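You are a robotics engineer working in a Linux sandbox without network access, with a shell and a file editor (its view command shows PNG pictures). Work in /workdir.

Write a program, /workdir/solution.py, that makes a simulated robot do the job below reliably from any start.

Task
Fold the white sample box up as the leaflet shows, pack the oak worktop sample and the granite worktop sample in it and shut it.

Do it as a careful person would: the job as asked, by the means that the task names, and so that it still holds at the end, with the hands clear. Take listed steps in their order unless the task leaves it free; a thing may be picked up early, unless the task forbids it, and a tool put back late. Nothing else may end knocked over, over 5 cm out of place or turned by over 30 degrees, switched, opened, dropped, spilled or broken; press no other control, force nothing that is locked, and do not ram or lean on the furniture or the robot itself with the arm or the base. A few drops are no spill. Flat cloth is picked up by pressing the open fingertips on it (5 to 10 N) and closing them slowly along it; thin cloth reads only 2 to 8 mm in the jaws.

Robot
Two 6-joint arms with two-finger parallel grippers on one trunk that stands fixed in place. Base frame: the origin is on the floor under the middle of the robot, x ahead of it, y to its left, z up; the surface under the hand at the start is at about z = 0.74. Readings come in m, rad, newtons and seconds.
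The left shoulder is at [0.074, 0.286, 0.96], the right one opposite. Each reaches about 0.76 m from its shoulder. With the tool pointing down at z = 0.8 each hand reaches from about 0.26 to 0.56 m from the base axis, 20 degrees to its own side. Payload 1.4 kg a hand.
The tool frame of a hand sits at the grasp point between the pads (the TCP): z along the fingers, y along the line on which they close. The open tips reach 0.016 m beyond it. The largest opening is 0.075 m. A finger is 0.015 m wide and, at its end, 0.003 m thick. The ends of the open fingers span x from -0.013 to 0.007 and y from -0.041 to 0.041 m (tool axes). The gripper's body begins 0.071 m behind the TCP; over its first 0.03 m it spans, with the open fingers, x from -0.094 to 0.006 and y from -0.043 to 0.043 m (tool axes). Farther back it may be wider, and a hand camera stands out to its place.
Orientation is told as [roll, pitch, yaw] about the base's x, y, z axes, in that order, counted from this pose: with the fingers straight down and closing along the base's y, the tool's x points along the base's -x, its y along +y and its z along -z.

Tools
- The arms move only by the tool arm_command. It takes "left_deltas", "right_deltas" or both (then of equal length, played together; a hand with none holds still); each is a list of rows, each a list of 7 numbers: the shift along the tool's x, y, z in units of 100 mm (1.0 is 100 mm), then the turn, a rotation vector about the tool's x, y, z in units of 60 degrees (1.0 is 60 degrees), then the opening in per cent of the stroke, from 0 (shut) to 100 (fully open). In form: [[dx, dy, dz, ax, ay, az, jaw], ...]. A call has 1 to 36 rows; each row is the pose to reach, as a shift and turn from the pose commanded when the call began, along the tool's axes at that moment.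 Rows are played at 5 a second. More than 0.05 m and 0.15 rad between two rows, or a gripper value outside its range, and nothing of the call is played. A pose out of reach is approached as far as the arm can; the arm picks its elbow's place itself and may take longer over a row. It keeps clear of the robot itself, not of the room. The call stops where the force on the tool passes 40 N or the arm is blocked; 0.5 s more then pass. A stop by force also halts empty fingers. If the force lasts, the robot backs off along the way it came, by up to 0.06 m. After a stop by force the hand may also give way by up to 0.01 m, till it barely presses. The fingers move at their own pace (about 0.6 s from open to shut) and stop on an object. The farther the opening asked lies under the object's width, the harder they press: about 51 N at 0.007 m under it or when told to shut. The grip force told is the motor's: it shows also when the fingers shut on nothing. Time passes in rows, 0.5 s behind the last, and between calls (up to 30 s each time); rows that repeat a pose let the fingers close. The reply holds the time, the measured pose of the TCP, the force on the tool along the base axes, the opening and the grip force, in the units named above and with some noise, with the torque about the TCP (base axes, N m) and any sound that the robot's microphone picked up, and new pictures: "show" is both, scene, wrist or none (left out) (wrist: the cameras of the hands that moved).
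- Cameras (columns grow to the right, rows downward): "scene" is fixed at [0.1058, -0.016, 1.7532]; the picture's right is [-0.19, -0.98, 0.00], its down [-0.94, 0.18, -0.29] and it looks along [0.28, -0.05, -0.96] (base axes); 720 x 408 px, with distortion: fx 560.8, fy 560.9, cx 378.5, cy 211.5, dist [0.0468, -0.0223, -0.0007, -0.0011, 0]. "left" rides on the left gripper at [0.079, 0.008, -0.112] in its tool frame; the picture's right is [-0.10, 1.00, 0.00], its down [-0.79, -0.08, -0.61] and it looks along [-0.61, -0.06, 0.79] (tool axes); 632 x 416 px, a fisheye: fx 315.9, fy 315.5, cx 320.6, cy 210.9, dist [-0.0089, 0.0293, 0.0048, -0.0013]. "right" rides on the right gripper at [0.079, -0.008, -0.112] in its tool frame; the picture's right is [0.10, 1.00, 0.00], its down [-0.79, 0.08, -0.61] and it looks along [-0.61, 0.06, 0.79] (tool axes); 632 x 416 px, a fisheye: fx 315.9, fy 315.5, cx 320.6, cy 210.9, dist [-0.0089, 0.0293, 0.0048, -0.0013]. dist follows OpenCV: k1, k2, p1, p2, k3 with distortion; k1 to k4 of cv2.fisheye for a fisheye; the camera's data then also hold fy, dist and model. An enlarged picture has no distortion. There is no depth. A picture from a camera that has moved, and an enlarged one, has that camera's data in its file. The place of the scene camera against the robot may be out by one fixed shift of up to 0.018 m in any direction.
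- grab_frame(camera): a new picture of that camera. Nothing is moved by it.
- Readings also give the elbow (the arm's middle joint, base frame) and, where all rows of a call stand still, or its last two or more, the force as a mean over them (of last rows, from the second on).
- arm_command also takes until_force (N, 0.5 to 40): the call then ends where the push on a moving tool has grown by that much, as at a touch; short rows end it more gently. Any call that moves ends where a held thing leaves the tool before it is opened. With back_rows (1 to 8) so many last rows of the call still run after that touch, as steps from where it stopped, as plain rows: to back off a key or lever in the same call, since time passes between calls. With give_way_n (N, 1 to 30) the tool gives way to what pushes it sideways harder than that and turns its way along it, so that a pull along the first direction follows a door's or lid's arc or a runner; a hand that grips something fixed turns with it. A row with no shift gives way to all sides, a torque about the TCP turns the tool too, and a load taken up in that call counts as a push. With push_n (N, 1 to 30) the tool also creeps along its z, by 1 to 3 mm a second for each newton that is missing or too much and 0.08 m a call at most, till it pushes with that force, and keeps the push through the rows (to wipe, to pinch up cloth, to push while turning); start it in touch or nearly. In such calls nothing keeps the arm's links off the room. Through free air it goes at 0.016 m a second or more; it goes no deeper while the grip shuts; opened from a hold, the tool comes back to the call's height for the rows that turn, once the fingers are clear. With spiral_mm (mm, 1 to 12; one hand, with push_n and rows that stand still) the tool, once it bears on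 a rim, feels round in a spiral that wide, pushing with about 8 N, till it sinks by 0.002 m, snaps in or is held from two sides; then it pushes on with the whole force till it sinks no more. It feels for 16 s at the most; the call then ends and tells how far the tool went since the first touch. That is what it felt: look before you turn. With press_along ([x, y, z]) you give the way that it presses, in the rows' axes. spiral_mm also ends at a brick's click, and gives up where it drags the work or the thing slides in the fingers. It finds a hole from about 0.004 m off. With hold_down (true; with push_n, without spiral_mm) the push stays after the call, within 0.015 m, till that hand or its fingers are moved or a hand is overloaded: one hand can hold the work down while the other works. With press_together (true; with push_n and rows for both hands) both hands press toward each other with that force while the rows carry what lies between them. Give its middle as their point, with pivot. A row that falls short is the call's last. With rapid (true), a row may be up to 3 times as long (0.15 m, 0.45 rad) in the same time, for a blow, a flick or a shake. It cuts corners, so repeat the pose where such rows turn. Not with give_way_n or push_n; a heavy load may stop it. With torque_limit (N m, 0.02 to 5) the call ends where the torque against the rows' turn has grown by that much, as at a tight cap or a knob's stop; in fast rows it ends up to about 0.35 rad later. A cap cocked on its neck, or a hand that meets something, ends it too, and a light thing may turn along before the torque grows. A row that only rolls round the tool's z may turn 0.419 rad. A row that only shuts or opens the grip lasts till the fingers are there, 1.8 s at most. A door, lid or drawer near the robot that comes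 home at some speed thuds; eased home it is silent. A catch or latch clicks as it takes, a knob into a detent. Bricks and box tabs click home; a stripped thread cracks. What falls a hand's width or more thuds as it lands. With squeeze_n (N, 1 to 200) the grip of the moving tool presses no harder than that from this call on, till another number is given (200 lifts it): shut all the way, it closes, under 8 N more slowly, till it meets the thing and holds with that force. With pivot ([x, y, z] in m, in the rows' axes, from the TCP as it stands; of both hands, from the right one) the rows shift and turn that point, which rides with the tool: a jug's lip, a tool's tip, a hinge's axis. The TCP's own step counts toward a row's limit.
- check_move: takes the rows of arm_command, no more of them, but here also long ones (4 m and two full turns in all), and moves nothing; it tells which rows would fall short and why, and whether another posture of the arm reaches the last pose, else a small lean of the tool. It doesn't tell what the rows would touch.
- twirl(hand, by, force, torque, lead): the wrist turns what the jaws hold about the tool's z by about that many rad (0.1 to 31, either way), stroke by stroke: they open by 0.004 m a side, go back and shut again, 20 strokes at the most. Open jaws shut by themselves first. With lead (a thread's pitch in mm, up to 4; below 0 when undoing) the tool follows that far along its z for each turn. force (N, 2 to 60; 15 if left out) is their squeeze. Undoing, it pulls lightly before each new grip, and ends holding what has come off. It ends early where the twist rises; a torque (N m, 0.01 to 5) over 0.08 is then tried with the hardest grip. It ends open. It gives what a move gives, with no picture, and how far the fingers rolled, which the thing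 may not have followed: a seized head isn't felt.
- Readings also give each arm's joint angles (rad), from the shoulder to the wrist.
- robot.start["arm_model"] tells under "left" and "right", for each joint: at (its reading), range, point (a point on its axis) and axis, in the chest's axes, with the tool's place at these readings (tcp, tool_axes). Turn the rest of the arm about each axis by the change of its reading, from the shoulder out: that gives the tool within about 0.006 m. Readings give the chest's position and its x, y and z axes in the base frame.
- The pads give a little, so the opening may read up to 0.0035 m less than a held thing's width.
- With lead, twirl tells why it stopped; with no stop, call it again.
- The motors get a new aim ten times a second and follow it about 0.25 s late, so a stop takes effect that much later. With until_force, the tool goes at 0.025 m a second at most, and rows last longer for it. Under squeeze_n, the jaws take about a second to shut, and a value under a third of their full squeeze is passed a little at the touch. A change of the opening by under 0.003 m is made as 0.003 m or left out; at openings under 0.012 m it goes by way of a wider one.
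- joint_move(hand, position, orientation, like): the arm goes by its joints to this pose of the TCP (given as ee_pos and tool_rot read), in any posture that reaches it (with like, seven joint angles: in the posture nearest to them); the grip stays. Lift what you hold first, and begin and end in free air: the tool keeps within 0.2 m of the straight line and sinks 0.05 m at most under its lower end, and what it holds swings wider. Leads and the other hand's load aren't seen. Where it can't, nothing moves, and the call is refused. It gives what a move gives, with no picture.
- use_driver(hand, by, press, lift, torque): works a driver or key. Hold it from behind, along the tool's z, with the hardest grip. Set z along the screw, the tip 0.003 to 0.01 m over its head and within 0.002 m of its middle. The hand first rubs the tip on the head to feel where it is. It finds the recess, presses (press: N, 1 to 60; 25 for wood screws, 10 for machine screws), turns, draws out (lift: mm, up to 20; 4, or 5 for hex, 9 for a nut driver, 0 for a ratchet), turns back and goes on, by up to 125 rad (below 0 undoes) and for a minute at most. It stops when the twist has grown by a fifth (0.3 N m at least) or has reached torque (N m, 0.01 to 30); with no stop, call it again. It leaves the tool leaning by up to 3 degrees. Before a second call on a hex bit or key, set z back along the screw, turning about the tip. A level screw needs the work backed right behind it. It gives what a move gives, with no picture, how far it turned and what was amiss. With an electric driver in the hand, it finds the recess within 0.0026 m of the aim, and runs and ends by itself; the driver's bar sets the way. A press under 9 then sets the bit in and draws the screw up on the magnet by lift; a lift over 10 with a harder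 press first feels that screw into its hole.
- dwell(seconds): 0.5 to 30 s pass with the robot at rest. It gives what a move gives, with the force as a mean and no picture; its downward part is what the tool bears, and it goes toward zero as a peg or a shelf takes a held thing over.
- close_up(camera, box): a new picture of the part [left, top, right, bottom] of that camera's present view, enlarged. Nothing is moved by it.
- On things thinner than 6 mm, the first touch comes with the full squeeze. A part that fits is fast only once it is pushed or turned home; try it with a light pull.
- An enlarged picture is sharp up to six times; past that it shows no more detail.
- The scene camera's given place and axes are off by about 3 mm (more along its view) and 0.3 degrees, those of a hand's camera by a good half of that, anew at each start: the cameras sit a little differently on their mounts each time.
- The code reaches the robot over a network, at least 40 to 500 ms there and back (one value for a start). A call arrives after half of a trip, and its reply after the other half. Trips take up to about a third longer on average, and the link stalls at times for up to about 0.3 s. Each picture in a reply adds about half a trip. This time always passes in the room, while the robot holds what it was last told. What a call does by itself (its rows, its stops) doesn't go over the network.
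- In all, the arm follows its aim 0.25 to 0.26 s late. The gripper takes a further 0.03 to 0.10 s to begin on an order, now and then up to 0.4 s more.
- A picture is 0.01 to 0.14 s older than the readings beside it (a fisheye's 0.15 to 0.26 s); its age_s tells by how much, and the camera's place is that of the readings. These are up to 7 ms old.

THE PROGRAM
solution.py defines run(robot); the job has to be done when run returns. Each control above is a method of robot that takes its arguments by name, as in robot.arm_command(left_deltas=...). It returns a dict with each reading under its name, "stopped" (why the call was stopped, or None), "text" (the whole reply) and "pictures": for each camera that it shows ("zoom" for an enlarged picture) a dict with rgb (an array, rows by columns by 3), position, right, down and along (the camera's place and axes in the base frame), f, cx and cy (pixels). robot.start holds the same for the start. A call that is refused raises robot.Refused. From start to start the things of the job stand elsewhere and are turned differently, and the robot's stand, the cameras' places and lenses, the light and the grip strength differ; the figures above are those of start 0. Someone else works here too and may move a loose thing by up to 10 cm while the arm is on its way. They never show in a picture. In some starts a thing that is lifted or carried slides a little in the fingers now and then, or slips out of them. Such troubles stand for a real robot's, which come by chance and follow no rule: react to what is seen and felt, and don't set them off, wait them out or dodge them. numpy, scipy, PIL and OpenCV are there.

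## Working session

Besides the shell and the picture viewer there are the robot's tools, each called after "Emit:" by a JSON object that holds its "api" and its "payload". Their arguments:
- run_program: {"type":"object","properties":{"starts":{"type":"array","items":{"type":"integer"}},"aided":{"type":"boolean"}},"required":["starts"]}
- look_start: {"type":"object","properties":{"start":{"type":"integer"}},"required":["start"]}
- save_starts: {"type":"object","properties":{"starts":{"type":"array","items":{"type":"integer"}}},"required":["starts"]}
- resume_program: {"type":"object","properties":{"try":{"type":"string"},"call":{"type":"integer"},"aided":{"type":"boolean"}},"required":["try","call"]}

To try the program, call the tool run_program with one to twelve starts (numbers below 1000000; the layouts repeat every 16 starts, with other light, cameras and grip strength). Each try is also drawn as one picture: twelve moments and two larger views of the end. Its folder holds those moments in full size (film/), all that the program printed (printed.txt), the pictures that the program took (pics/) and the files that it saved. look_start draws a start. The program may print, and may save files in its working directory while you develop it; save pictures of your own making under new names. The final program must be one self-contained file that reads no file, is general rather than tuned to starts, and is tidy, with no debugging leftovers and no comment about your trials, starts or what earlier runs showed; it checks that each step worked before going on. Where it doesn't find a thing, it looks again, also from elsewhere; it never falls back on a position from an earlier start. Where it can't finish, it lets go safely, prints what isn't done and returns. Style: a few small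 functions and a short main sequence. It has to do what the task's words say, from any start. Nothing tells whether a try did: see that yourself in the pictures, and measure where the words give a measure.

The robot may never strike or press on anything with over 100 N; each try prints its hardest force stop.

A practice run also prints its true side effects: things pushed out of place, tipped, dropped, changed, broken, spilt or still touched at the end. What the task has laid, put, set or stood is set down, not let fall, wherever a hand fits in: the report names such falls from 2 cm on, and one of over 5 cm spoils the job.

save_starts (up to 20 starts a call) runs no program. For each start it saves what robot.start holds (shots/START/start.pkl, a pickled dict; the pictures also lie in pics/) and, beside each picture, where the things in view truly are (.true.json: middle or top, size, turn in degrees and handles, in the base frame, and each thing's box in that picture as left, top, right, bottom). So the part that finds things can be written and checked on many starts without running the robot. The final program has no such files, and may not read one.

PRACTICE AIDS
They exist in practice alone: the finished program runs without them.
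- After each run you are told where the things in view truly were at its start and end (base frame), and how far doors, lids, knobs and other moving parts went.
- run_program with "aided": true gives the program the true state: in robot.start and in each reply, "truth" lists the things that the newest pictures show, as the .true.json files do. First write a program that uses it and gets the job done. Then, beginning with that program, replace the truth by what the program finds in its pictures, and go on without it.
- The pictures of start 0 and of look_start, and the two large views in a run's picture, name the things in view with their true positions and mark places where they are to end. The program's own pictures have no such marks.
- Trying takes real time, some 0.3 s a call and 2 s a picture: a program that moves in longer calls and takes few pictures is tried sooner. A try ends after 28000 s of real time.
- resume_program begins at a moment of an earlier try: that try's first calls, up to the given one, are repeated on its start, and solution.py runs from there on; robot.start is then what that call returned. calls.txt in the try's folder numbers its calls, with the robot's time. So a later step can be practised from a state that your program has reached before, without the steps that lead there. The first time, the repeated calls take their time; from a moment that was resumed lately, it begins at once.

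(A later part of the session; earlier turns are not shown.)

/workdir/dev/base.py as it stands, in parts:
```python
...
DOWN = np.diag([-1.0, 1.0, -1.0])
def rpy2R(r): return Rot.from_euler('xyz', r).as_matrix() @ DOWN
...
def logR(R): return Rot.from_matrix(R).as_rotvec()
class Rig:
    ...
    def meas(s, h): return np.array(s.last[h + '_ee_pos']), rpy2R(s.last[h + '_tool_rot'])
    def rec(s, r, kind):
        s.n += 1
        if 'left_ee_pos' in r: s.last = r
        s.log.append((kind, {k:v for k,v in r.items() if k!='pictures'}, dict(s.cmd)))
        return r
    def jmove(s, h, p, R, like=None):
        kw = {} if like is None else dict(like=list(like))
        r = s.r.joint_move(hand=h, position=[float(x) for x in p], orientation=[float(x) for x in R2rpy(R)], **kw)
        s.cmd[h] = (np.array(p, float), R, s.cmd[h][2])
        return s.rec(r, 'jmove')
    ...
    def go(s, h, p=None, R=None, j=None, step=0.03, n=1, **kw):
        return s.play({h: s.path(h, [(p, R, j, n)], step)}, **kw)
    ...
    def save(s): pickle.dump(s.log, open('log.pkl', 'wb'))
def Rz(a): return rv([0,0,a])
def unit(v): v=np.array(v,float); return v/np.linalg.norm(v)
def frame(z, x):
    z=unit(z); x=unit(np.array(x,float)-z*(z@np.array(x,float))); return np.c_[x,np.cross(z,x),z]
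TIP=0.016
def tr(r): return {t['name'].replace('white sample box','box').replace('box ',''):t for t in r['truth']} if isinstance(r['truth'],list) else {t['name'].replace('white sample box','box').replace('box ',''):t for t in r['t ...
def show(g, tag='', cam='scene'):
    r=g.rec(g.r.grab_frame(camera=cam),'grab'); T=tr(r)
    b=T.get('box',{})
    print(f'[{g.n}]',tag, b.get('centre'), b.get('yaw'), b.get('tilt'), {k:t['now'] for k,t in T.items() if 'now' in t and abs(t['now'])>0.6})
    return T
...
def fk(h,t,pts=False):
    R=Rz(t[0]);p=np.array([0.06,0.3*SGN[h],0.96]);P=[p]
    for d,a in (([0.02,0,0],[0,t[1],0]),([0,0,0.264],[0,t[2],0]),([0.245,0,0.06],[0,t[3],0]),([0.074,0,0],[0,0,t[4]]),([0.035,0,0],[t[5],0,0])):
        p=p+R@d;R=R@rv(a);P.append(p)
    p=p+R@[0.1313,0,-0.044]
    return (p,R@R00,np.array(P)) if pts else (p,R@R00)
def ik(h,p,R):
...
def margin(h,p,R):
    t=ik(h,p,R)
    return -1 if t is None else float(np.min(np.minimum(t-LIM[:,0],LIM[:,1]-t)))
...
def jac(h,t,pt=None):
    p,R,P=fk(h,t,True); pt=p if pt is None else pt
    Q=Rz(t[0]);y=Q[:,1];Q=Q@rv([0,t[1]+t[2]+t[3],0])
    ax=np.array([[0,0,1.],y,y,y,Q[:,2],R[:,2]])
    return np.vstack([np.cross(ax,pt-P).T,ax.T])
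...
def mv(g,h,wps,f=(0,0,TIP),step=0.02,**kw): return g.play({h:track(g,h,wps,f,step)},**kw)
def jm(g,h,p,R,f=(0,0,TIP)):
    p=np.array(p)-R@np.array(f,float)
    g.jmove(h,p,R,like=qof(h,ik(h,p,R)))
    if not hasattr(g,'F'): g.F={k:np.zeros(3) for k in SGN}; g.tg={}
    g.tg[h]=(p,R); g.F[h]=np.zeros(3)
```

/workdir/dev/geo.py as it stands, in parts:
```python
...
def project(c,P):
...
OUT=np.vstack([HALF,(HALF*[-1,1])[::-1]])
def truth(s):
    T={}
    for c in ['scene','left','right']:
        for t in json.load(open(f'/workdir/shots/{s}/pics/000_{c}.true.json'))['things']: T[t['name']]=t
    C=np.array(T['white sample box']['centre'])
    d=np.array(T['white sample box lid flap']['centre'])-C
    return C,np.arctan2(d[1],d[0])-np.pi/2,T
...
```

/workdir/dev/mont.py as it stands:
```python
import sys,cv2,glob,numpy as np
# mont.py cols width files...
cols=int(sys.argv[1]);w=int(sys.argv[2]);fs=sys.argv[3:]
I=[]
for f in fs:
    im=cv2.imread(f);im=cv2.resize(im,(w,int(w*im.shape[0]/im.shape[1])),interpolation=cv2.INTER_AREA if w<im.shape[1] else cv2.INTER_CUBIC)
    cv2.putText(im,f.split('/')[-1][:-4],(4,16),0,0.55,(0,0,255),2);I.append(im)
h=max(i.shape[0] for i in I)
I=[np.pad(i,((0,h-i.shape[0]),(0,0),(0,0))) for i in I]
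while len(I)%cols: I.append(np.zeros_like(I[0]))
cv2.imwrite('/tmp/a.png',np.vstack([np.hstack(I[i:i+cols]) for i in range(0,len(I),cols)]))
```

Emit:
{"api": "run_program", "payload": {"starts": [1]}}

```text
start 1: the program ran to its end; ended at 44 s after 41 calls; force stops 0; side effects: none; picture: runs/016_start1/film.png
truly, at the start (base frame, m): white sample box middle [0.524, 0.003, 0.741], turned 29.0 degrees; oak worktop sample middle [0.46, 0.45, 0.75], turned 71.0 degrees; white sample box inside top [0.523, 0.004, 0.743], turned 29.0 degrees; granite worktop sample middle [0.559, -0.318, 0.75], turned 174.0 degrees; white sample box left lid wing middle [0.339, 0.13, 0.741], turned to 0.0 degrees (shut 90.0, open 0.0); white sample box lid flap middle [0.385, 0.256, 0.741], turned to 0.0 degrees (shut 90.0, open 0.0); white sample box lid middle [0.429, 0.176, 0.741], turned to -0.0 degrees (shut 90.0, open 0.0); white sample box left side middle [0.427, -0.051, 0.741], turned to 0.0 degrees (shut 90.0, open 0.0); white sample box left back ear middle [0.378, 0.038, 0.741], turned to 0.0 degrees (shut 90.0, open 0.0); white sample box back wall middle [0.475, 0.092, 0.741], turned to -0.0 degrees (shut 90.0, open 0.0); white sample box left front ear middle [0.476, -0.141, 0.741], turned to -0.0 degrees (shut 90.0, open 0.0); white sample box right lid wing middle [0.516, 0.227, 0.741], turned to 0.0 degrees (shut 90.0, open 0.0); white sample box right back ear middle [0.573, 0.144, 0.741], turned to 0.0 degrees (shut 90.0, open 0.0); white sample box front wall middle [0.573, -0.086, 0.741], turned to -0.0 degrees (shut 90.0, open 0.0); white sample box wall top middle [0.586, -0.11, 0.741], turned to -0.0 degrees (shut 90.0,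 open 0.0); white sample box inner wall middle [0.599, -0.134, 0.741], turned to -0.0 degrees (shut 90.0, open 0.0)
truly, at the end (base frame, m): white sample box middle [0.524, 0.003, 0.741], turned 29.0 degrees; oak worktop sample middle [0.46, 0.45, 0.75], turned 71.0 degrees; white sample box inside top [0.523, 0.004, 0.743], turned 29.0 degrees; granite worktop sample middle [0.559, -0.318, 0.75], turned 174.0 degrees; white sample box left side middle [0.427, -0.051, 0.741], turned to 0.0 degrees (shut 90.0, open 0.0); white sample box left back ear middle [0.378, 0.038, 0.741], turned to 0.0 degrees (shut 90.0, open 0.0); white sample box left front ear middle [0.476, -0.141, 0.741], turned to -0.0 degrees (shut 90.0, open 0.0); white sample box back wall middle [0.475, 0.092, 0.741], turned to -0.0 degrees (shut 90.0, open 0.0); white sample box front wall middle [0.573, -0.086, 0.741], turned to -0.0 degrees (shut 90.0, open 0.0); white sample box wall top middle [0.586, -0.11, 0.741], turned to -0.0 degrees (shut 90.0, open 0.0); white sample box left lid wing middle [0.339, 0.13, 0.741], turned to 0.0 degrees (shut 90.0, open 0.0); white sample box inner wall middle [0.599, -0.134, 0.741], turned to -0.0 degrees (shut 90.0, open 0.0); white sample box lid middle [0.429, 0.176, 0.741], turned to -0.0 degrees (shut 90.0, open 0.0); white sample box right side middle [0.621, 0.056, 0.741], turned to 0.0 degrees (shut 90.0, open 0.0); white sample box right back ear middle [0.573, 0.144, 0.741], turned to 0.0 degrees (shut 90.0, open 0.0); white sample box right front ear middle [0.671, -0.034, 0.741], turned to -0.0 degrees (shut 90.0, open 0.0)
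truly, parts that move: white sample box left lid wing turns from 90 (shut) to 0 (open) degrees: 0 at the start, 0 to 0 on the way, 0 at the end; white sample box lid flap turns from 90 (shut) to 0 (open) degrees: 0 at the start, 0 to 0 on the way, 0 at the end; white sample box lid turns from 90 (shut) to 0 (open) degrees: -0 at the start, -0 to -0 on the way, -0 at the end; white sample box left side turns from 90 (shut) to 0 (open) degrees: 0 at the start, 0 to 0 on the way, 0 at the end; white sample box left back ear turns from 90 (shut) to 0 (open) degrees: 0 at the start, 0 to 0 on the way, 0 at the end; white sample box back wall turns from 90 (shut) to 0 (open) degrees: -0 at the start, -0 to -0 on the way, -0 at the end; white sample box left front ear turns from 90 (shut) to 0 (open) degrees: -0 at the start, -0 to -0 on the way, -0 at the end; white sample box right lid wing turns from 90 (shut) to 0 (open) degrees: 0 at the start, 0 to 0 on the way, 0 at the end
[0, 0, -1] [-1, 0, 0] 0.79 0 right hand would fall short: row 1 (row 1: the arm would meet the robot's body; short by 0.024 m and 0.0 rad; no clear posture reaches the last pose from here)
[0, 0, -1] [-1, 0, 0] 0.79 100 right hand would fall short: row 1 (row 1: the arm would meet the robot's body; short by 0.024 m and 0.0 rad; no clear posture reaches the last pose from here)
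[0, 0, -1] [-1, 0, 0] 0.9 0 every row is in reach
[0, 0, -1] [-1, 0, 0] 0.9 100 every row is in reach
[0, 0, -1] [0, -1, 0] 0.79 0 right hand would fall short: row 1 (row 1: the arm would meet the robot's body; short by 0.04 m and 0.0 rad; no clear posture reaches the last pose from here)
[0, 0, -1] [0, -1, 0] 0.79 100 right hand would fall short: row 1 (row 1: the arm would meet the robot's body; short by 0.077 m and 0.0 rad; no clear posture reaches the last pose from here)
[0, 0, -1] [0, -1, 0] 0.9 0 every row is in reach
[0, 0, -1] [0, -1, 0] 0.9 100 every row is in reach
[0.5, 0, -1] [0, -1, 0] 0.79 0 right hand would fall short: row 1 (row 1: the arm would meet the robot's body; short by 0.097 m and 0.0 rad; no clear posture reaches the last pose from here)
[0.5, 0, -1] [0, -1, 0] 0.79 100 right hand would fall short: row 1 (row 1: the arm would meet the robot's body; short by 0.108 m and 0.0 rad; no clear posture reaches the last pose from here)
[0.5, 0, -1] [0, -1, 0] 0.9 0 every row is in reach
[0.5, 0, -1] [0, -1, 0] 0.9 100 every row is in reach
[0, 0, -1] [1, -1.5, 0] 0.79 0 right hand would fall short: row 1 (row 1: the arm would meet the robot's body; short by 0.085 m and 0.0 rad; no clear posture reaches the last pose from here)
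[0, 0, -1] [1, -1.5, 0] 0.79 100 right hand would fall short: row 1 (row 1: the arm would meet the robot's body; short by 0.116 m and 0.0 rad; no clear posture reaches the last pose from here)
[0, 0, -1] [1, -1.5, 0] 0.9 0 every row is in reach
[0, 0, -1] [1, -1.5, 0] 0.9 100 every row is in reach
['stopped', 'text', 'every row is in reach', 'pictures']
```

```bash
cd /workdir/dev; cat > e8.py <<'E'
def run(robot):
    g = Rig(robot)
    C=np.array([0.524,0.003,0.74]);B=Rz(np.radians(29))
    W=lambda x,y,z: C+B@np.array([x,y,z])
    def rp(h,t,f=(0,0,TIP)):
        p,R=g.meas(h); print('   ',h,t,'tip',np.round(1e3*B.T@(p+R@np.array(f)-C),1),'F',g.last[h+'_force'],'tilt',np.round(np.degrees(logR(R@g.tg[h][1].T)),1))
    RL=B@frame([-0.0,-0.15,-1],[-0.6,1,0])
    jm(g,'left',W(0.05,0.22,0.05),RL)
    mv(g,'left',[(W(0.05,0.22,0.015),None,0,None,3),(W(0.05,0.22,0.002),None,0,[0,0,-12],3)]);rp('left','')
    RR=B@frame([0.45,0.1,-1],[0,-1,0])
    jm(g,'right',W(-0.13,0.21,0.06),RR)
    mv(g,'right',[(W(-0.14,0.21,0.01),None,0,None,4),(W(-0.14,0.21,-0.025),None,0,None,4)]);rp('right','down'); show(g,cam='right')
    RR=B@frame([0.7,0.1,-1],[0,-1,0])
    for x,z in ((-0.12,-0.025),(-0.105,-0.018),(-0.10,-0.008),(-0.098,0.002),(-0.095,0.012),(-0.088,0.02),(-0.075,0.025)):
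        mv(g,'right',[(W(x,0.21,z),RR,0,None,3)]); rp('right',(x,z)); show(g,cam='right')
    mv(g,'right',[(W(-0.13,0.21,0.02),RR,0,None,3)]); show(g,'released',cam='right')
    g.rec(robot.dwell(seconds=5),'dwell'); show(g,'later',cam='right')
    g.save()
E
cat base.py e8.py > ../solution.py
```

```text
(no output)
```

Emit:
{"api": "run_program", "payload": {"starts": [1], "aided": true}}

```text
start 1: the program ran to its end; ended at 31 s after 23 calls; force stops 0; side effects: sample box lid is still touched; picture: runs/017_start1/film.png
truly, at the start (base frame, m): white sample box middle [0.524, 0.003, 0.741], turned 29.0 degrees; oak worktop sample middle [0.46, 0.45, 0.75], turned 71.0 degrees; white sample box inside top [0.523, 0.004, 0.743], turned 29.0 degrees; granite worktop sample middle [0.559, -0.318, 0.75], turned 174.0 degrees; white sample box left lid wing middle [0.339, 0.13, 0.741], turned to 0.0 degrees (shut 90.0, open 0.0); white sample box lid flap middle [0.385, 0.256, 0.741], turned to 0.0 degrees (shut 90.0, open 0.0); white sample box lid middle [0.429, 0.176, 0.741], turned to -0.0 degrees (shut 90.0, open 0.0); white sample box left side middle [0.427, -0.051, 0.741], turned to 0.0 degrees (shut 90.0, open 0.0); white sample box left back ear middle [0.378, 0.038, 0.741], turned to 0.0 degrees (shut 90.0, open 0.0); white sample box back wall middle [0.475, 0.092, 0.741], turned to -0.0 degrees (shut 90.0, open 0.0); white sample box left front ear middle [0.476, -0.141, 0.741], turned to -0.0 degrees (shut 90.0, open 0.0); white sample box right lid wing middle [0.516, 0.227, 0.741], turned to 0.0 degrees (shut 90.0, open 0.0); white sample box right back ear middle [0.573, 0.144, 0.741], turned to 0.0 degrees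 (shut 90.0, open 0.0); white sample box front wall middle [0.573, -0.086, 0.741], turned to -0.0 degrees (shut 90.0, open 0.0); white sample box wall top middle [0.586, -0.11, 0.741], turned to -0.0 degrees (shut 90.0, open 0.0); white sample box inner wall middle [0.599, -0.134, 0.741], turned to -0.0 degrees (shut 90.0, open 0.0)
truly, at the end (base frame, m): white sample box middle [0.524, 0.003, 0.742], turned 29.0 degrees; oak worktop sample middle [0.46, 0.45, 0.75], turned 71.0 degrees; white sample box inside top [0.524, 0.004, 0.743], turned 29.0 degrees; granite worktop sample middle [0.559, -0.318, 0.75], turned 174.0 degrees; white sample box left lid wing middle [0.339, 0.13, 0.742], turned to 1.4 degrees (shut 90.0, open 0.0); white sample box lid middle [0.429, 0.176, 0.741], turned to 0.0 degrees (shut 90.0, open 0.0); white sample box right lid wing middle [0.516, 0.227, 0.741], turned to 0.1 degrees (shut 90.0, open 0.0); white sample box lid flap middle [0.385, 0.256, 0.741], turned to 0.1 degrees (shut 90.0, open 0.0); white sample box left back ear middle [0.379, 0.037, 0.742], turned to -0.0 degrees (shut 90.0, open 0.0); white sample box back wall middle [0.475, 0.092, 0.741], turned to -0.0 degrees (shut 90.0, open 0.0); white sample box right back ear middle [0.573, 0.145, 0.742], turned to 0.0 degrees (shut 90.0, open 0.0); white sample box left side middle [0.427, -0.051, 0.742], turned to -0.0 degrees (shut 90.0, open 0.0); white sample box right side middle [0.622, 0.057, 0.742], turned to 0.0 degrees (shut 90.0, open 0.0); white sample box left front ear middle [0.477, -0.14, 0.742], turned to -0.0 degrees (shut 90.0, open 0.0); white sample box front wall middle [0.573, -0.086, 0.742], turned to -0.0 degrees (shut 90.0, open 0.0); white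 sample box right front ear middle [0.671, -0.033, 0.742], turned to 0.0 degrees (shut 90.0, open 0.0)
truly, parts that move: white sample box left lid wing turns from 90 (shut) to 0 (open) degrees: 0 at the start, 0 to 9.5 on the way, 1.4 at the end; white sample box lid flap turns from 90 (shut) to 0 (open) degrees: 0 at the start, 0 to 0.1 on the way, 0.1 at the end; white sample box lid turns from 90 (shut) to 0 (open) degrees: -0 at the start, -0 to -0 on the way, 0 at the end; white sample box left side turns from 90 (shut) to 0 (open) degrees: 0 at the start, 0 to 0 on the way, -0 at the end; white sample box left back ear turns from 90 (shut) to 0 (open) degrees: 0 at the start, 0 to 0 on the way, -0 at the end; white sample box back wall turns from 90 (shut) to 0 (open) degrees: -0 at the start, -0 to -0 on the way, -0 at the end; white sample box left front ear turns from 90 (shut) to 0 (open) degrees: -0 at the start, -0 to -0 on the way, -0 at the end; white sample box right lid wing turns from 90 (shut) to 0 (open) degrees: 0 at the start, 0 to 0.1 on the way, 0.1 at the end
    left  tip [ 44.9 223.7   1.4] F [0.9, 0.4, 14.5] tilt [ 0.1  1.1 -0.4]
    right down tip [-141.7  209.6  -25.5] F [0.8, 0.8, 0.7] tilt [-0.1 -0.  -0.2]
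[5]  [0.524, 0.003, 0.742] 29.0 0 {}
    right (-0.12, -0.025) tip [-122.8  208.6  -26.4] F [0.3, -0.5, 1.7] tilt [-0.7  0.1  0.2]
[7]  [0.524, 0.003, 0.742] 29.0 0 {}
    right (-0.105, -0.018) tip [-105.3  210.9  -18.4] F [-3.1, -4.5, 1.9] tilt [-0.4 -0.   0. ]
[9]  [0.524, 0.003, 0.742] 29.0 0 {}
    right (-0.1, -0.008) tip [-104.9  209.   -15. ] F [-1.8, 0.7, -2.2] tilt [-1.1  0.7  0.2]
[11]  [0.524, 0.003, 0.742] 29.0 0 {'left lid wing': 1.4}
    right (-0.098, 0.002) tip [-105.7  208.2   -8.2] F [-2.9, 0.0, -2.8] tilt [-1.6  1.2  0.4]
[13]  [0.524, 0.003, 0.742] 29.0 0 {'left lid wing': 3.0}
    right (-0.095, 0.012) tip [-106.5  207.3   -2.8] F [-1.1, 0.0, -4.1] tilt [-2.3  1.5  0.5]
[15]  [0.524, 0.003, 0.742] 29.0 0 {'left lid wing': 6.2}
    right (-0.088, 0.02) tip [-106.4  206.8   -0.9] F [-1.7, -2.0, -3.7] tilt [-3.2  3.1  1. ]
[17]  [0.524, 0.003, 0.742] 29.0 0 {'left lid wing': 8.5}
    right (-0.075, 0.025) tip [-106.7  205.9   -1.4] F [-6.1, -6.5, -0.8] tilt [-5.   5.2  1.6]
[19]  [0.524, 0.003, 0.742] 29.0 0 {'left lid wing': 9.5}
[21] released [0.524, 0.003, 0.742] 29.0 0 {'left lid wing': 1.4}
[23] later [0.524, 0.003, 0.742] 29.0 0 {'left lid wing': 1.4}
```

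```bash
cd /workdir; python3 dev/mont.py 2 632 $(ls runs/017_start1/pics/*right.png | sed -n '2p;4p;6p;8p')
```

```text
(no output)
```

View /tmp/a.png

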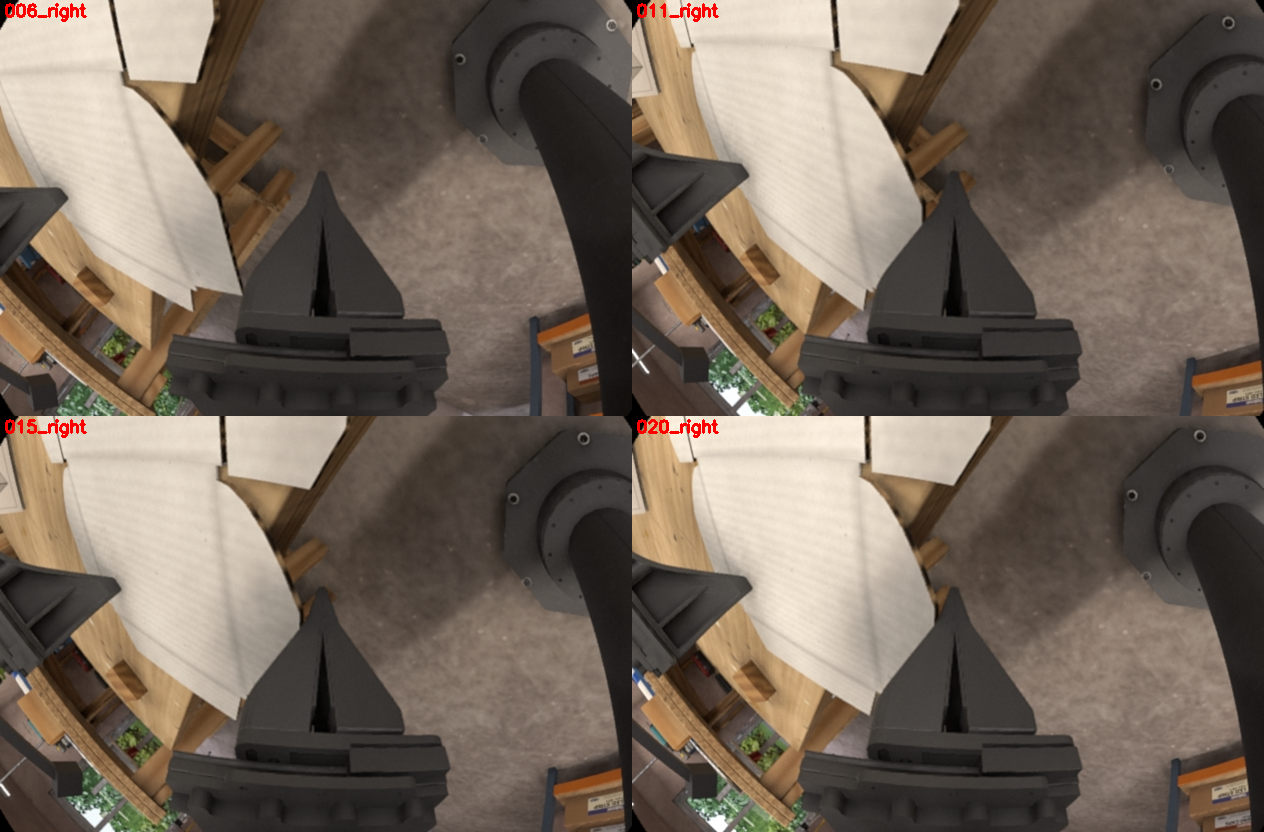

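```bash
cd /workdir/dev; cat > fitcam.py <<'E'
from geo import *
from scipy.ndimage import map_coordinates, gaussian_filter1d
def rv(v): return Rot.from_rotvec(v).as_matrix()
def samples(step=0.004):
    P=[];N=[]
    polys=[OUT]
    for poly in polys:
        for a,b in zip(poly,np.roll(poly,-1,0)):
            L=np.linalg.norm(b-a)
            if L<0.012: continue
            if abs(abs(a[0])-0.089)<0.0018 and abs(a[0]-b[0])<1e-6: continue
            t=(b-a)/L;n=np.array([t[1],-t[0]])
            for s in np.arange(0.003,L-0.002,step): P.append(a+t*s);N.append(n)
    return np.array(P),np.array(N)
SP,SN=samples()
def moved(c,x,piv):
    Q=rv(x[3:6]);d=dict(c)
    d['position']=Q@(np.array(c['position'])-piv)+piv+x[:3]
    for k in('right','down','along'): d[k]=Q@np.array(c[k])
    return d
def fit(c,rgb,C,yaw,piv,x=None,ranges=(30,20,12,7,4,3,3),SP=SP,SN=SN):
    img=cv2.GaussianBlur(rgb[...,2].astype('f4'),(0,0),0.8)
    P=np.c_[SP,np.full(len(SP),0.0028)]@Rz(yaw).T+[C[0],C[1],0.74];N=np.c_[SN,np.zeros(len(SP))]@Rz(yaw).T
    T=np.cross([0,0,1],N)
    x=np.zeros(6) if x is None else x.copy()
    H,W_=img.shape
    for rng in ranges:
        cm=moved(c,x,piv);uv=project(cm,P);t=project(cm,P+T*1e-3)-uv;t/=np.linalg.norm(t,axis=1)[:,None]
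        n=np.c_[t[:,1],-t[:,0]];n*=np.sign(((project(cm,P+N*1e-3)-uv)*n).sum(1))[:,None]
        s=np.arange(-rng-4,rng+4.01,0.5);Q=uv[:,None]+n[:,None]*s[None,:,None]
        pr=map_coordinates(img,[Q[...,1],Q[...,0]],order=1,mode='nearest')
        gr=-gaussian_filter1d(pr,1.5,axis=1,order=1)*2
        inner=np.roll(pr,7,1);outer=np.roll(pr,-7,1)
        ok0=(uv[:,0]>3)&(uv[:,0]<W_-4)&(uv[:,1]>3)&(uv[:,1]<H-4)
        white=np.percentile(pr[ok0],80) if ok0.sum()>10 else 200
        gr[(inner<0.7*white)|(outer<0.22*white)]=0;gr[:,:8]=0;gr[:,-8:]=0
        k=gr.argmax(1).clip(1,len(s)-2);i=np.arange(len(k));g0=gr[i,k]
        d=s[k]+0.5*np.clip(0.5*(gr[i,k-1]-gr[i,k+1])/(gr[i,k-1]-2*g0+gr[i,k+1]-1e-9),-0.5,0.5)
        ok=ok0&(g0>0.04*white)
        tgt=(uv*n).sum(1)+d
        for it in range(6):
            f=lambda x:((project(moved(c,x,piv),P[ok])*n[ok]).sum(1)-tgt[ok])
            r=f(x);J=np.stack([(f(x+e*1e-5)-r)/1e-5 for e in np.eye(6)],1)
            sc=max(0.5,rng/5);w=1/(1+(r/sc)**2)**(1 if rng>6 else 2)
            Pr=np.diag(1/np.array([0.02]*3+[0.1]*3)**2)*sc**2
            A=J.T@(J*w[:,None])+Pr;x=x-np.linalg.solve(A,J.T@(w*r)+Pr@x)
    inl=np.abs(r)<1
    return x,inl.sum(),np.sqrt(np.mean(r[inl]**2)),np.sqrt(np.diag(np.linalg.inv(A)))*0.5
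if __name__=='__main__':
    np.set_printoptions(precision=1,suppress=True,linewidth=200)
    ims=[]
    for s in range(16):
        C,yaw,T=truth(s);st=pickle.load(open(f'/workdir/shots/{s}/start.pkl','rb'))
        for h in ['left','right']:
            c=st['pictures'][h];piv=np.array(st[h+'_ee_pos'])
            x,n,rms,sd=fit(c,c['rgb'],C,yaw,piv)
            if n>120: print(s,h,'mm',x[:3]*1e3,'deg',np.degrees(x[3:]),n,round(rms,2),sd[:3]*1e3)
E
python3 fitcam.py
cat > e9.py <<'E'
def run(robot):
    g = Rig(robot); rng=np.random.default_rng(1); out=[]
    T=tr(robot.start)['box']; C=np.r_[T['centre'][:2],0.74]
    g.jmove('left',[0.3,0.5,0.95],DOWN)
    h='right'
    while len(out)<45:
        yaw=rng.uniform(-1.6,2.4); z=unit([rng.uniform(-0.2,0.7),rng.uniform(-0.4,0.7),-1])
        R=frame(z,[-np.cos(yaw),-np.sin(yaw),0]); p=C+[rng.uniform(-0.1,0.04),rng.uniform(-0.1,0.15),rng.uniform(0.06,0.2)]
        if margin(h,p,R)<0.1 or (p+R@[0.079,0,-0.112])[2]<0.85: continue
        try: jm(g,h,p,R,f=(0,0,0))
        except robot.Refused: continue
        g.go(h,n=1)
        r=g.rec(robot.grab_frame(camera=h),'grab'); out.append((g.last,r['pictures'][h]))
    pickle.dump(out,open('cal.pkl','wb'))
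E
cat base.py e9.py > ../solution.py
```

```text
0 left mm [ 7.6 14.5  2.4] deg [3.7 1.8 0.6] 279 0.22 [0.3 0.2 0.2]
0 right mm [-0.2 -4.2  4.1] deg [ 1.2  5.2 -0.6] 304 0.19 [0.3 0.3 0.4]
1 left mm [-1.2  4.2  2.1] deg [ 0.6  0.6 -2.3] 271 0.23 [0.3 0.2 0.3]
1 right mm [-4.2 -4.9  2.3] deg [ 0.3  2.7 -5. ] 277 0.24 [0.3 0.4 0.4]
2 left mm [-0.2  5.3  3.9] deg [-0.5  3.4 -0.5] 276 0.2 [0.3 0.3 0.3]
2 right mm [ -3.3 -15.9   1.9] deg [-2.6 -5.6  1.3] 207 0.17 [0.9 0.9 1.7]
3 left mm [-3.1  2.9  1.7] deg [-1.3  0.5  2.1] 239 0.18 [0.6 0.5 0.8]
3 right mm [-3.7  5.4  2.9] deg [ 2.9 -1.   0.5] 240 0.2 [0.5 0.4 1.2]
4 left mm [3.6 4.  1.8] deg [-1.7  0.4 -1.3] 161 0.13 [1.1 1.  1.4]
4 right mm [7.1 7.2 3. ] deg [ 2.7  3.1 -0.9] 141 0.15 [1.7 1.1 1.2]
5 left mm [-0.7  3.7  6.4] deg [-0.1 -0.1 -2.1] 227 0.15 [0.7 0.4 0.7]
5 right mm [-1.6  0.6  3.3] deg [0.7 0.5 3.4] 277 0.16 [0.4 0.2 0.3]
6 left mm [-3.1  2.5  5.3] deg [-0.3  1.2 -1.2] 271 0.16 [0.6 0.4 0.9]
6 right mm [ 1.3  0.3 -0.7] deg [ 2.8 -0.2  2.5] 244 0.2 [0.5 0.4 1.2]
7 left mm [ 1.3 -1.5  4.9] deg [-0.1  2.6  2.7] 249 0.19 [0.5 0.3 0.6]
7 right mm [3.5 8.4 1.1] deg [4.1 2.2 3. ] 203 0.2 [0.6 0.4 1.1]
8 left mm [1.6 2.6 1.3] deg [ 2.8 -2.3 -0.8] 311 0.22 [0.3 0.2 0.2]
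8 right mm [-0.6 -0.8  1.3] deg [-1.3 -1.4 -3. ] 301 0.24 [0.2 0.2 0.4]
9 right mm [-2.9 -0.5  3.6] deg [ 0.4 -3.8 -0.6] 302 0.21 [0.2 0.3 0.4]
10 left mm [-3.1  9.4  4. ] deg [ 1.4 -2.4 -1.5] 230 0.2 [0.7 0.6 1.1]
10 right mm [-0.7 -4.1  4.3] deg [-0.1 -0.9 -3.9] 205 0.19 [0.5 0.7 1.3]
11 left mm [-0.9  4.4  3.2] deg [-3.1 -2.6  3.9] 211 0.17 [0.9 0.7 0.9]
11 right mm [ -6.9 -14.5   5.1] deg [-3.1 -3.1  1.2] 247 0.17 [0.5 0.5 1.2]
12 left mm [-0.4 15.5  7.3] deg [2.9 4.5 3.9] 281 0.21 [0.3 0.3 0.3]
12 right mm [ 2.9 -7.7  2.3] deg [-3.   0.2  2.1] 220 0.2 [0.4 0.3 0.3]
13 left mm [1.7 1.7 1. ] deg [ 0.9 -0.9 -1.7] 242 0.22 [0.4 0.3 0.2]
13 right mm [2.7 5.2 0.3] deg [ 2.9  2.  -5.8] 232 0.16 [0.6 0.4 0.7]
14 left mm [-4.   1.7  4.6] deg [0.7 0.1 2. ] 286 0.25 [0.3 0.3 0.3]
14 right mm [-2.4 -1.3  3.2] deg [-0.8 -1.   0.9] 298 0.21 [0.3 0.3 0.3]
15 left mm [0.7 1.1 2.9] deg [-1.5  0.7  1.4] 202 0.14 [0.5 0.4 0.8]
15 right mm [ 2.2 -3.6 -0.2] deg [-1.2  2.4  2.2] 296 0.23 [0.4 0.4 0.3]
```

Emit:
{"api": "run_program", "payload": {"starts": [3], "aided": true}}

```text
start 3: the program ran to its end; ended at 117 s after 136 calls; force stops 0; side effects: none; picture: runs/018_start3/film.png
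truly, at the start (base frame, m): white sample box middle [0.449, -0.16, 0.741], turned -8.0 degrees; oak worktop sample middle [0.5, 0.295, 0.75], turned 128.0 degrees; white sample box inside top [0.45, -0.159, 0.743], turned -8.0 degrees; granite worktop sample middle [0.479, -0.438, 0.75], turned 162.0 degrees; white sample box inner wall middle [0.426, -0.315, 0.741], turned to 0.0 degrees (shut 90.0, open 0.0); white sample box left front ear middle [0.325, -0.245, 0.741], turned to -0.0 degrees (shut 90.0, open 0.0); short pine block middle [0.55, 0.68, 0.91], turned -5.0 degrees; white sample box wall top middle [0.431, -0.288, 0.741], turned to -0.0 degrees (shut 90.0, open 0.0); white sample box front wall middle [0.435, -0.26, 0.741], turned to -0.0 degrees (shut 90.0, open 0.0); white sample box lid flap middle [0.492, 0.125, 0.741], turned to 0.0 degrees (shut 90.0, open 0.0); white sample box left lid wing middle [0.379, 0.053, 0.741], turned to 0.0 degrees (shut 90.0, open 0.0); white sample box left side middle [0.339, -0.144, 0.741], turned to 0.0 degrees (shut 90.0, open 0.0)
truly, at the end (base frame, m): white sample box middle [0.449, -0.16, 0.741], turned -8.0 degrees; oak worktop sample middle [0.5, 0.295, 0.75], turned 128.0 degrees; white sample box inside top [0.45, -0.159, 0.743], turned -8.0 degrees; granite worktop sample middle [0.479, -0.438, 0.75], turned 162.0 degrees; white sample box left side middle [0.339, -0.144, 0.741], turned to 0.0 degrees (shut 90.0, open 0.0); white sample box left front ear middle [0.325, -0.245, 0.741], turned to -0.0 degrees (shut 90.0, open 0.0); white sample box left back ear middle [0.354, -0.044, 0.741], turned to 0.0 degrees (shut 90.0, open 0.0); white sample box front wall middle [0.435, -0.26,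 0.741], turned to -0.0 degrees (shut 90.0, open 0.0); white sample box back wall middle [0.464, -0.06, 0.741], turned to -0.0 degrees (shut 90.0, open 0.0); white sample box wall top middle [0.431, -0.288, 0.741], turned to -0.0 degrees (shut 90.0, open 0.0); white sample box inner wall middle [0.426, -0.315, 0.741], turned to 0.0 degrees (shut 90.0, open 0.0); white sample box right side middle [0.559, -0.177, 0.741], turned to 0.0 degrees (shut 90.0, open 0.0); white sample box left lid wing middle [0.379, 0.053, 0.741], turned to 0.0 degrees (shut 90.0, open 0.0); white sample box lid middle [0.478, 0.035, 0.741], turned to 0.0 degrees (shut 90.0, open 0.0); white sample box right front ear middle [0.544, -0.278, 0.741], turned to -0.0 degrees (shut 90.0, open 0.0); white sample box right back ear middle [0.574, -0.077, 0.741], turned to 0.0 degrees (shut 90.0, open 0.0)
truly, parts that move: white sample box inner wall turns from 90 (shut) to 0 (open) degrees: 0 at the start, 0 to 0 on the way, 0 at the end; white sample box left front ear turns from 90 (shut) to 0 (open) degrees: -0 at the start, -0 to -0 on the way, -0 at the end; white sample box wall top turns from 90 (shut) to 0 (open) degrees: -0 at the start, -0 to -0 on the way, -0 at the end; white sample box front wall turns from 90 (shut) to 0 (open) degrees: -0 at the start, -0 to -0 on the way, -0 at the end; white sample box lid flap turns from 90 (shut) to 0 (open) degrees: 0 at the start, 0 to 0 on the way, 0 at the end; white sample box left lid wing turns from 90 (shut) to 0 (open) degrees: 0 at the start, 0 to 0 on the way, 0 at the end; white sample box left side turns from 90 (shut) to 0 (open) degrees: 0 at the start, 0 to 0 on the way, 0 at the end; caliper slider slides from 0 (shut) to 105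 (open) mm: 60 at the start, 60 to 60 on the way, 60 at the end
```

```bash
cd /workdir/dev; cat > an1.py <<'E'
from fitcam import *
import base
from base import theta,fk,jac,rpy2R,logR,ik
np.set_printoptions(precision=1,suppress=True,linewidth=200)
D=pickle.load(open('/workdir/runs/018_start3/cal.pkl','rb'));h='right'
C,yaw,T=truth(3);rows=[]
for r,c in D:
    p=np.array(r[h+'_ee_pos']);R=rpy2R(r[h+'_tool_rot']);t=ik(h,p,R)
    x,n,rms,sd=fit(c,c['rgb'],C,yaw,p)
    if n>110 and sd[:3].max()<0.001: rows.append((t,p,R,x,n))
pickle.dump(rows,open('/tmp/rows.pkl','wb'))
for t,p,R,x,n in rows[:24]:
    dq=np.linalg.solve(jac(h,t),x)
    print('q',np.degrees(t).round(0),'tool mm',R.T@x[:3]*1e3,'deg',np.degrees(R.T@x[3:]),'dq',np.degrees(dq),n)
print(len(rows))
E
python3 an1.py
```

```text
q [ 43.  18.  18.  39.   2. -56.] tool mm [ 7.8  2.4 -0.6] deg [-2.3  0.2 -0.7] dq [-1.3  0.3 -0.6  2.4  1.4 -2. ] 174
q [13. 12. 32. 20. -9. 28.] tool mm [ 6.6 -1.2 -2.2] deg [-0.7  2.  -1.1] dq [-0.3 -0.2 -0.   1.7  1.7 -1.1] 181
q [11. 19.  8. 57. 22. 55.] tool mm [ 5.4  0.7 -5.6] deg [ 0.1  1.5 -0.2] dq [-0.   0.  -1.2  2.3  1.2 -0.6] 261
q [  20.   -9.   40.   33.    2. -106.] tool mm [ 3.2  3.7 -0.4] deg [-1.5 -1.7 -0.6] dq [-1.8  0.6 -1.4  2.7  2.  -2.3] 242
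q [ 28.   3.  29.  42.  -2. 110.] tool mm [ 1.  -2.1 -2.4] deg [ 1.9  0.3 -0.6] dq [-0.2  0.8 -1.8  2.6  1.  -0.8] 203
q [ 17.  28.  -2.  54.  25. -21.] tool mm [ 4.4  1.6 -4.2] deg [-1.7  0.7 -0.1] dq [-0.7  0.1 -0.6  2.2  1.5 -1.5] 204
q [ 0. 14. 24. 25. 17. 62.] tool mm [ 5.4  0.2 -3.3] deg [ 0.7  1.7 -0.3] dq [ 0.1  0.1 -1.1  2.5  1.1 -0.6] 153
q [ 19.  53. -28.  62.  29.  64.] tool mm [ 0.9  0.4 -6.5] deg [0.4 1.3 0.4] dq [-0.5  0.9 -2.6  3.   1.1 -0.7] 238
q [ 22.  59. -37.  71.  20.  49.] tool mm [ 0.4 -0.7 -5.7] deg [-0.1  1.4  0.2] dq [-0.6  0.9 -2.4  2.6  1.1 -0.7] 226
q [-3. 31.  9. 31. 25. 43.] tool mm [ 4.   0.5 -4.7] deg [-0.2  1.8  0.1] dq [-0.3 -0.  -0.8  2.2  1.5 -0.8] 150
q [ 40.   8.  19.  46.   4. -73.] tool mm [ 6.6  3.2 -1. ] deg [-2.4 -0.4 -0.5] dq [-1.5  0.6 -1.1  2.7  1.5 -2.1] 181
q [ 45.  18.  39.  -1.  -9. -59.] tool mm [9.9 2.9 2.2] deg [-2.4  0.1 -1.3] dq [-1.8  0.2 -0.1  1.8  2.1 -2.4] 176
q [ 17.  22.  20.  48.  27. -81.] tool mm [ 3.8  1.2 -4.1] deg [-1.3 -1.1  0.1] dq [-1.5  0.7 -1.3  2.6  1.3 -2.1] 201
q [ 24.  22.  18.  52.   3. -43.] tool mm [ 6.3  0.4 -2.6] deg [-2.1 -0.1 -0.3] dq [-1.4 -0.  -0.5  2.   1.6 -1.8] 198
q [25. 24. 15. 32. -7. 92.] tool mm [ 1.  -3.3 -1.4] deg [ 1.6  1.  -0.9] dq [-0.3  0.5 -1.2  2.3  1.1 -0.9] 199
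q [ 28.  14.  43.   5.  12. -79.] tool mm [ 7.8  3.8 -0.7] deg [-2.  -0.6 -0.4] dq [-1.8  0.4 -0.8  2.6  1.8 -2.4] 187
q [  30.   11.   22.   61.   -6. -106.] tool mm [ 3.6  2.9 -1.2] deg [-1.4 -1.9 -0.5] dq [-1.6  0.9 -1.9  2.6  1.4 -1.8] 184
q [ 33.  44. -20.  69.   3. -36.] tool mm [ 6.1 -2.2 -2.5] deg [-1.9  0.5 -0.3] dq [-1.2  0.6 -1.5  2.4  1.3 -1.5] 159
q [ 23.  11.  38.   8.   7. -19.] tool mm [ 7.5  0.3 -1.4] deg [-1.8  1.3 -0.8] dq [-0.9  0.1 -0.1  1.9  1.8 -1.8] 227
q [15. 24.  8. 61. -4. 81.] tool mm [ 4.9 -1.8 -4.5] deg [ 0.8  1.5 -0.8] dq [ 0.2  0.3 -1.2  1.9  1.3 -0.5] 160
q [  28.   10.   26.   22.    8. -101.] tool mm [5.8 4.5 0.7] deg [-1.9 -1.3 -0.5] dq [-1.5  0.9 -1.5  3.   1.7 -2.2] 187
q [ 28.  33.  13.  39. -21. -38.] tool mm [7.7 0.1 1.2] deg [-2.4  0.3 -0.9] dq [-1.3 -0.2 -0.1  1.6  1.8 -1.7] 140
q [ 29.  33.  11.  24. -17.  -1.] tool mm [ 7.3 -2.7  1.1] deg [-1.2  1.8 -1.2] dq [-0.8  0.2 -0.1  1.6  1.5 -1.5] 184
q [  19.   23.    8.   52.   -7. -111.] tool mm [ 2.   2.7 -0. ] deg [-1.2 -2.  -0.9] dq [-1.1  0.8 -1.8  2.7  1.5 -1.7] 250
44
```

```bash
cd /workdir/dev; cat > an2.py <<'E'
from base import *
np.set_printoptions(precision=2,suppress=True,linewidth=200)
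rows=pickle.load(open('/tmp/rows.pkl','rb'));h='right'
def skew(v): return np.array([[0,-v[2],v[1]],[v[2],0,-v[0]],[-v[1],v[0],0]])
def grav(t):
    p,R,P=fk(h,t,True);tau=np.zeros(6)
    for m,pt,n in ((1.24,(P[1]+P[2])/2,2),(0.85,(P[2]+P[3])/2,3),(0.46,P[4],4),(0.35,P[5],5),(0.55,p+R@[-0.04,0,-0.09],6)):
        tau[:n]+=(jac(h,t,pt)[:3].T@[0,0,-9.81*m])[:n]
    return tau
def cols(t,p,R,which):
    J=jac(h,t);A=[]
    if 'q' in which: A.append(J)
    if 'c' in which: A.append(np.vstack([R,np.zeros((3,3))]))
    if 'r' in which: A.append(np.vstack([np.zeros((3,3)),R]))
    if 'g' in which: A.append((J*grav(t))[:,1:])
    if 'b' in which: A.append(np.eye(6)[:,:3])
    if 's' in which: A.append((J*np.tanh(grav(t)/0.02))[:,3:])
    return np.hstack(A)
Wt=np.array([1e3]*3+[300]*3)
for which in ('q','qc','qr','qcr','qcg','qcrg','qcrgb','qcrb','qcrgbs','cr','crb','crgb'):
    A=np.vstack([cols(t,p,R,which)*Wt[:,None] for t,p,R,x,n in rows]);y=np.concatenate([x*Wt for t,p,R,x,n in rows])
    k=np.linalg.solve(A.T@A+np.eye(A.shape[1])*30,A.T@y);r=(y-A@k).reshape(-1,6)
    print(which,'res mm',r[:,:3].std(0),'deg',np.degrees(r[:,3:].std(0)/300),'\n     ',k*1e3)
E
python3 an2.py
```

```text
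q res mm [1.97 4.04 1.52] deg [0.26 0.3  0.18] 
      [-12.88   5.56 -14.63  36.83  25.   -22.72]
qc res mm [1.44 1.43 0.94] deg [0.26 0.31 0.18] 
      [-15.06  14.94 -21.26  34.22  25.41 -25.43   4.13   1.7   -2.34]
qr res mm [2.41 3.61 1.23] deg [0.22 0.22 0.18] 
      [-13.7    5.86 -15.52  38.15  23.35  15.17  -4.86  -0.77 -39.36]
qcr res mm [1.46 1.44 0.98] deg [0.22 0.22 0.17] 
      [-14.43  15.3  -21.89  34.99  23.62 -12.4    4.12   1.17  -2.35  -4.81  -0.77 -12.45]
qcg res mm [1.17 1.31 0.75] deg [0.24 0.25 0.18] 
      [-14.91  15.19 -16.75  34.94  25.34 -25.27   4.19   1.52  -0.95  -0.42  -1.59  13.83   5.82   5.93]
qcrg res mm [1.22 1.33 0.79] deg [0.21 0.18 0.17] 
      [-14.46  13.93 -19.84  35.67  23.92 -12.42   4.18   1.03  -1.04  -3.93  -0.69 -12.46  -0.19  -0.94  12.63   4.53  16.71]
qcrgb res mm [0.72 0.93 0.88] deg [0.19 0.18 0.17] 
      [-13.08 -17.31  13.54  29.17  23.56 -11.8    3.67   0.73  -1.3   -4.52  -1.01 -11.83   1.17  -2.11  12.63   8.89  52.34   5.66   1.99  -0.87]
qcrb res mm [0.81 0.95 1.09] deg [0.22 0.22 0.18] 
      [-12.86  -1.57   6.22  24.35  23.32 -11.7    3.67   0.77  -2.94  -4.83  -0.93 -11.73   5.3    1.78   0.15]
qcrgbs res mm [0.72 0.94 0.88] deg [0.18 0.16 0.18] 
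      [-12.87 -17.01  12.84  29.49  23.44 -11.7    3.67   0.73  -1.31  -4.54  -1.04 -11.73   1.14  -2.06  10.61   3.43  18.95   5.64   1.9   -0.95   1.2    0.91   0.9 ]
cr res mm [1.6  1.56 2.64] deg [0.65 0.42 0.43] 
      [  4.9    0.21  -1.79 -11.05  11.14 -11.26]
crb res mm [1.56 1.61 2.52] deg [0.65 0.42 0.43] 
      [  4.53   0.82  -2.6  -11.05  11.14 -11.26  -0.59  -2.42  -1.3 ]
crgb res mm [1.32 1.1  2.5 ] deg [0.39 0.41 0.38] 
      [  3.56   0.6   -1.27 -12.6    1.32 -11.78   0.39   5.45   4.66   3.76  16.64   6.22   0.61   7.31]
```

```bash
cd /workdir/dev; cat > an3.py <<'E'
from fitcam import *
import glob,sys
from base import theta,fk,jac,rpy2R,logR,ik
np.set_printoptions(precision=1,suppress=True,linewidth=200)
for run,s,nmax in (('017_start1',1,9),('007_start8',8,4),('010_start8',8,3)):
    L=pickle.load(open(f'/workdir/runs/{run}/log.pkl','rb'));h='right'
    C,yaw,T=truth(s)
    fs=sorted(glob.glob(f'/workdir/runs/{run}/pics/*right.png'));fs=[f for f in fs if '000_' not in f]
    G=[i for i,l in enumerate(L) if l[0]=='grab'][-len(fs):];x=None
    keep=~((SP[:,0]<-0.082)&(SP[:,1]>0.13))
    for f,i in list(zip(fs,G))[:nmax]:
        r=L[i-1][1];c=json.load(open(f[:-3]+'json'));rgb=cv2.imread(f)[...,::-1]
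        p=np.array(r[h+'_ee_pos']);R=rpy2R(r[h+'_tool_rot']);t=ik(h,p,R)
        x,n,rms,sd=fit(c,rgb,C,yaw,p,x,SP=SP[keep],SN=SN[keep])
        tau=jac(h,t).T@np.r_[r[h+'_force'],r[h+'_ft_torque']]
        print(run,'mm',x[:3]*1e3,'deg',np.degrees(x[3:]),n,sd[:3]*1e3,'F',r[h+'_force'],'dq',np.degrees(np.linalg.solve(jac(h,t),x)),'lag',np.degrees(t-ik(h,*L[i-1][2][h][:2])))
E
python3 an3.py
```

```text
017_start1 mm [  1.5 -20.2 -14.4] deg [-1.   3.5 -3.8] 73 [0.4 1.8 0.6] F [0.8, 0.8, 0.7] dq [-1.9  0.6  1.4  0.8  1.9  2.9] lag [-0.1 -0.7  0.5  0.2  0.1 -0. ]
017_start1 mm [  4.1 -21.6 -16. ] deg [-0.5  3.7 -3.1] 102 [0.3 0.3 0.3] F [0.3, -0.5, 1.7] dq [-2.2  0.3  2.   0.2  2.4  2.6] lag [-0.1 -0.7 -0.4  0.8  0.3  0.3]
017_start1 mm [  1.5 -19.8 -16.1] deg [-0.5  3.7 -2.8] 98 [0.2 0.3 0.3] F [-3.1, -4.5, 1.9] dq [-1.8  0.3  2.   0.4  2.3  2.7] lag [ 0.4 -0.4  0.1  0.3 -0.6  0.4]
017_start1 mm [  0.5 -20.1 -16.9] deg [-0.6  3.8 -2.8] 98 [0.2 0.3 0.3] F [-1.8, 0.7, -2.2] dq [-1.7  0.3  2.   0.4  2.3  2.7] lag [ 0.4  1.3  0.5  0.4 -0.1  0.5]
017_start1 mm [  0.3 -19.9 -16.8] deg [-0.6  3.8 -2.8] 98 [0.2 0.2 0.3] F [-2.9, 0.0, -2.8] dq [-1.7  0.3  2.   0.4  2.3  2.7] lag [0.3 1.5 0.7 0.8 0.5 0.3]
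017_start1 mm [ -0.3 -19.7 -16.9] deg [-0.6  3.8 -2.9] 96 [0.2 0.2 0.3] F [-1.1, 0.0, -4.1] dq [-1.7  0.3  2.   0.5  2.3  2.8] lag [0.6 1.8 1.  0.8 0.4 0.4]
017_start1 mm [ -1.2 -19.6 -16.5] deg [-0.6  3.9 -2.9] 97 [0.1 0.2 0.4] F [-1.7, -2.0, -3.7] dq [-1.6  0.2  2.1  0.6  2.4  2.8] lag [0.7 1.6 1.4 1.8 1.4 0.7]
017_start1 mm [ -1.6 -20.1 -15.7] deg [-0.6  4.  -3. ] 98 [0.1 0.2 0.4] F [-6.1, -6.5, -0.8] dq [-1.6  0.   2.3  0.5  2.5  2.7] lag [1.1 0.2 2.2 4.  2.5 1. ]
017_start1 mm [  2.2 -19.9 -15.8] deg [-0.7  3.7 -3.3] 93 [0.2 0.4 0.4] F [0.4, 4.3, -1.3] dq [-1.9  0.3  1.7  0.8  2.1  3. ] lag [-0.1  0.8 -0.5  0.8  0.6 -0.2]
007_start8 mm [ 4.1 -5.9 -0.9] deg [-1.4 -1.4 -3. ] 95 [0.1 0.4 0.6] F [-1.1, -3.0, 6.1] dq [ 0.1 -0.6  1.  -1.  -2.3  2.8] lag [-0.1 -1.  -0.4  1.  -0.3 -0.7]
007_start8 mm [ 1.  -3.7 -2.1] deg [-1.6 -1.1 -2.5] 87 [0.1 0.4 0.6] F [-7.9, -1.9, 5.9] dq [ 0.5 -0.6  1.2 -1.1 -2.1  3. ] lag [ 0.6 -1.   1.   4.3  1.9 -0.6]
007_start8 mm [ 0.6 -3.9 -3.6] deg [-1.9 -1.2 -2.5] 84 [0.1 0.4 0.6] F [-5.1, -1.3, -1.5] dq [ 0.7 -0.4  1.3 -1.3 -2.4  3.1] lag [ 0.6  1.   1.2  2.4  1.8 -0.6]
007_start8 mm [-0.1 -2.4 -3.8] deg [-2.6 -1.2 -2.5] 61 [0.3 0.9 0.9] F [-1.7, 0.3, -0.5] dq [ 1.3 -0.2  0.8 -0.5 -3.2  3.5] lag [ 0.4  0.6  0.3  0.8  0.7 -0.6]
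010_start8 mm [-4.  -2.9  0.9] deg [-0.3 -1.2 -2.8] 126 [0.1 0.2 0.3] F [-9.2, -1.3, 8.4] dq [ 0.8 -0.7  1.4 -1.  -1.9  3.2] lag [ 1.2 -1.7  0.7  3.4  2.3  1.4]
010_start8 mm [-4.9 -2.4  0.5] deg [-0.3 -1.1 -2.7] 112 [0.1 0.3 0.4] F [-10.1, -1.0, 9.2] dq [ 0.8 -0.8  1.5 -1.1 -1.7  3.3] lag [ 1.6 -1.7  0.7  5.9  4.   2.2]
010_start8 mm [-8.   0.2  0.8] deg [-0.2 -1.1 -3.8] 130 [0.1 0.2 0.3] F [-6.3, -2.7, 2.1] dq [ 1.5 -0.8  1.4 -0.9 -2.   5. ] lag [ 0.6 -0.8  0.8  3.8  3.   1.1]
```

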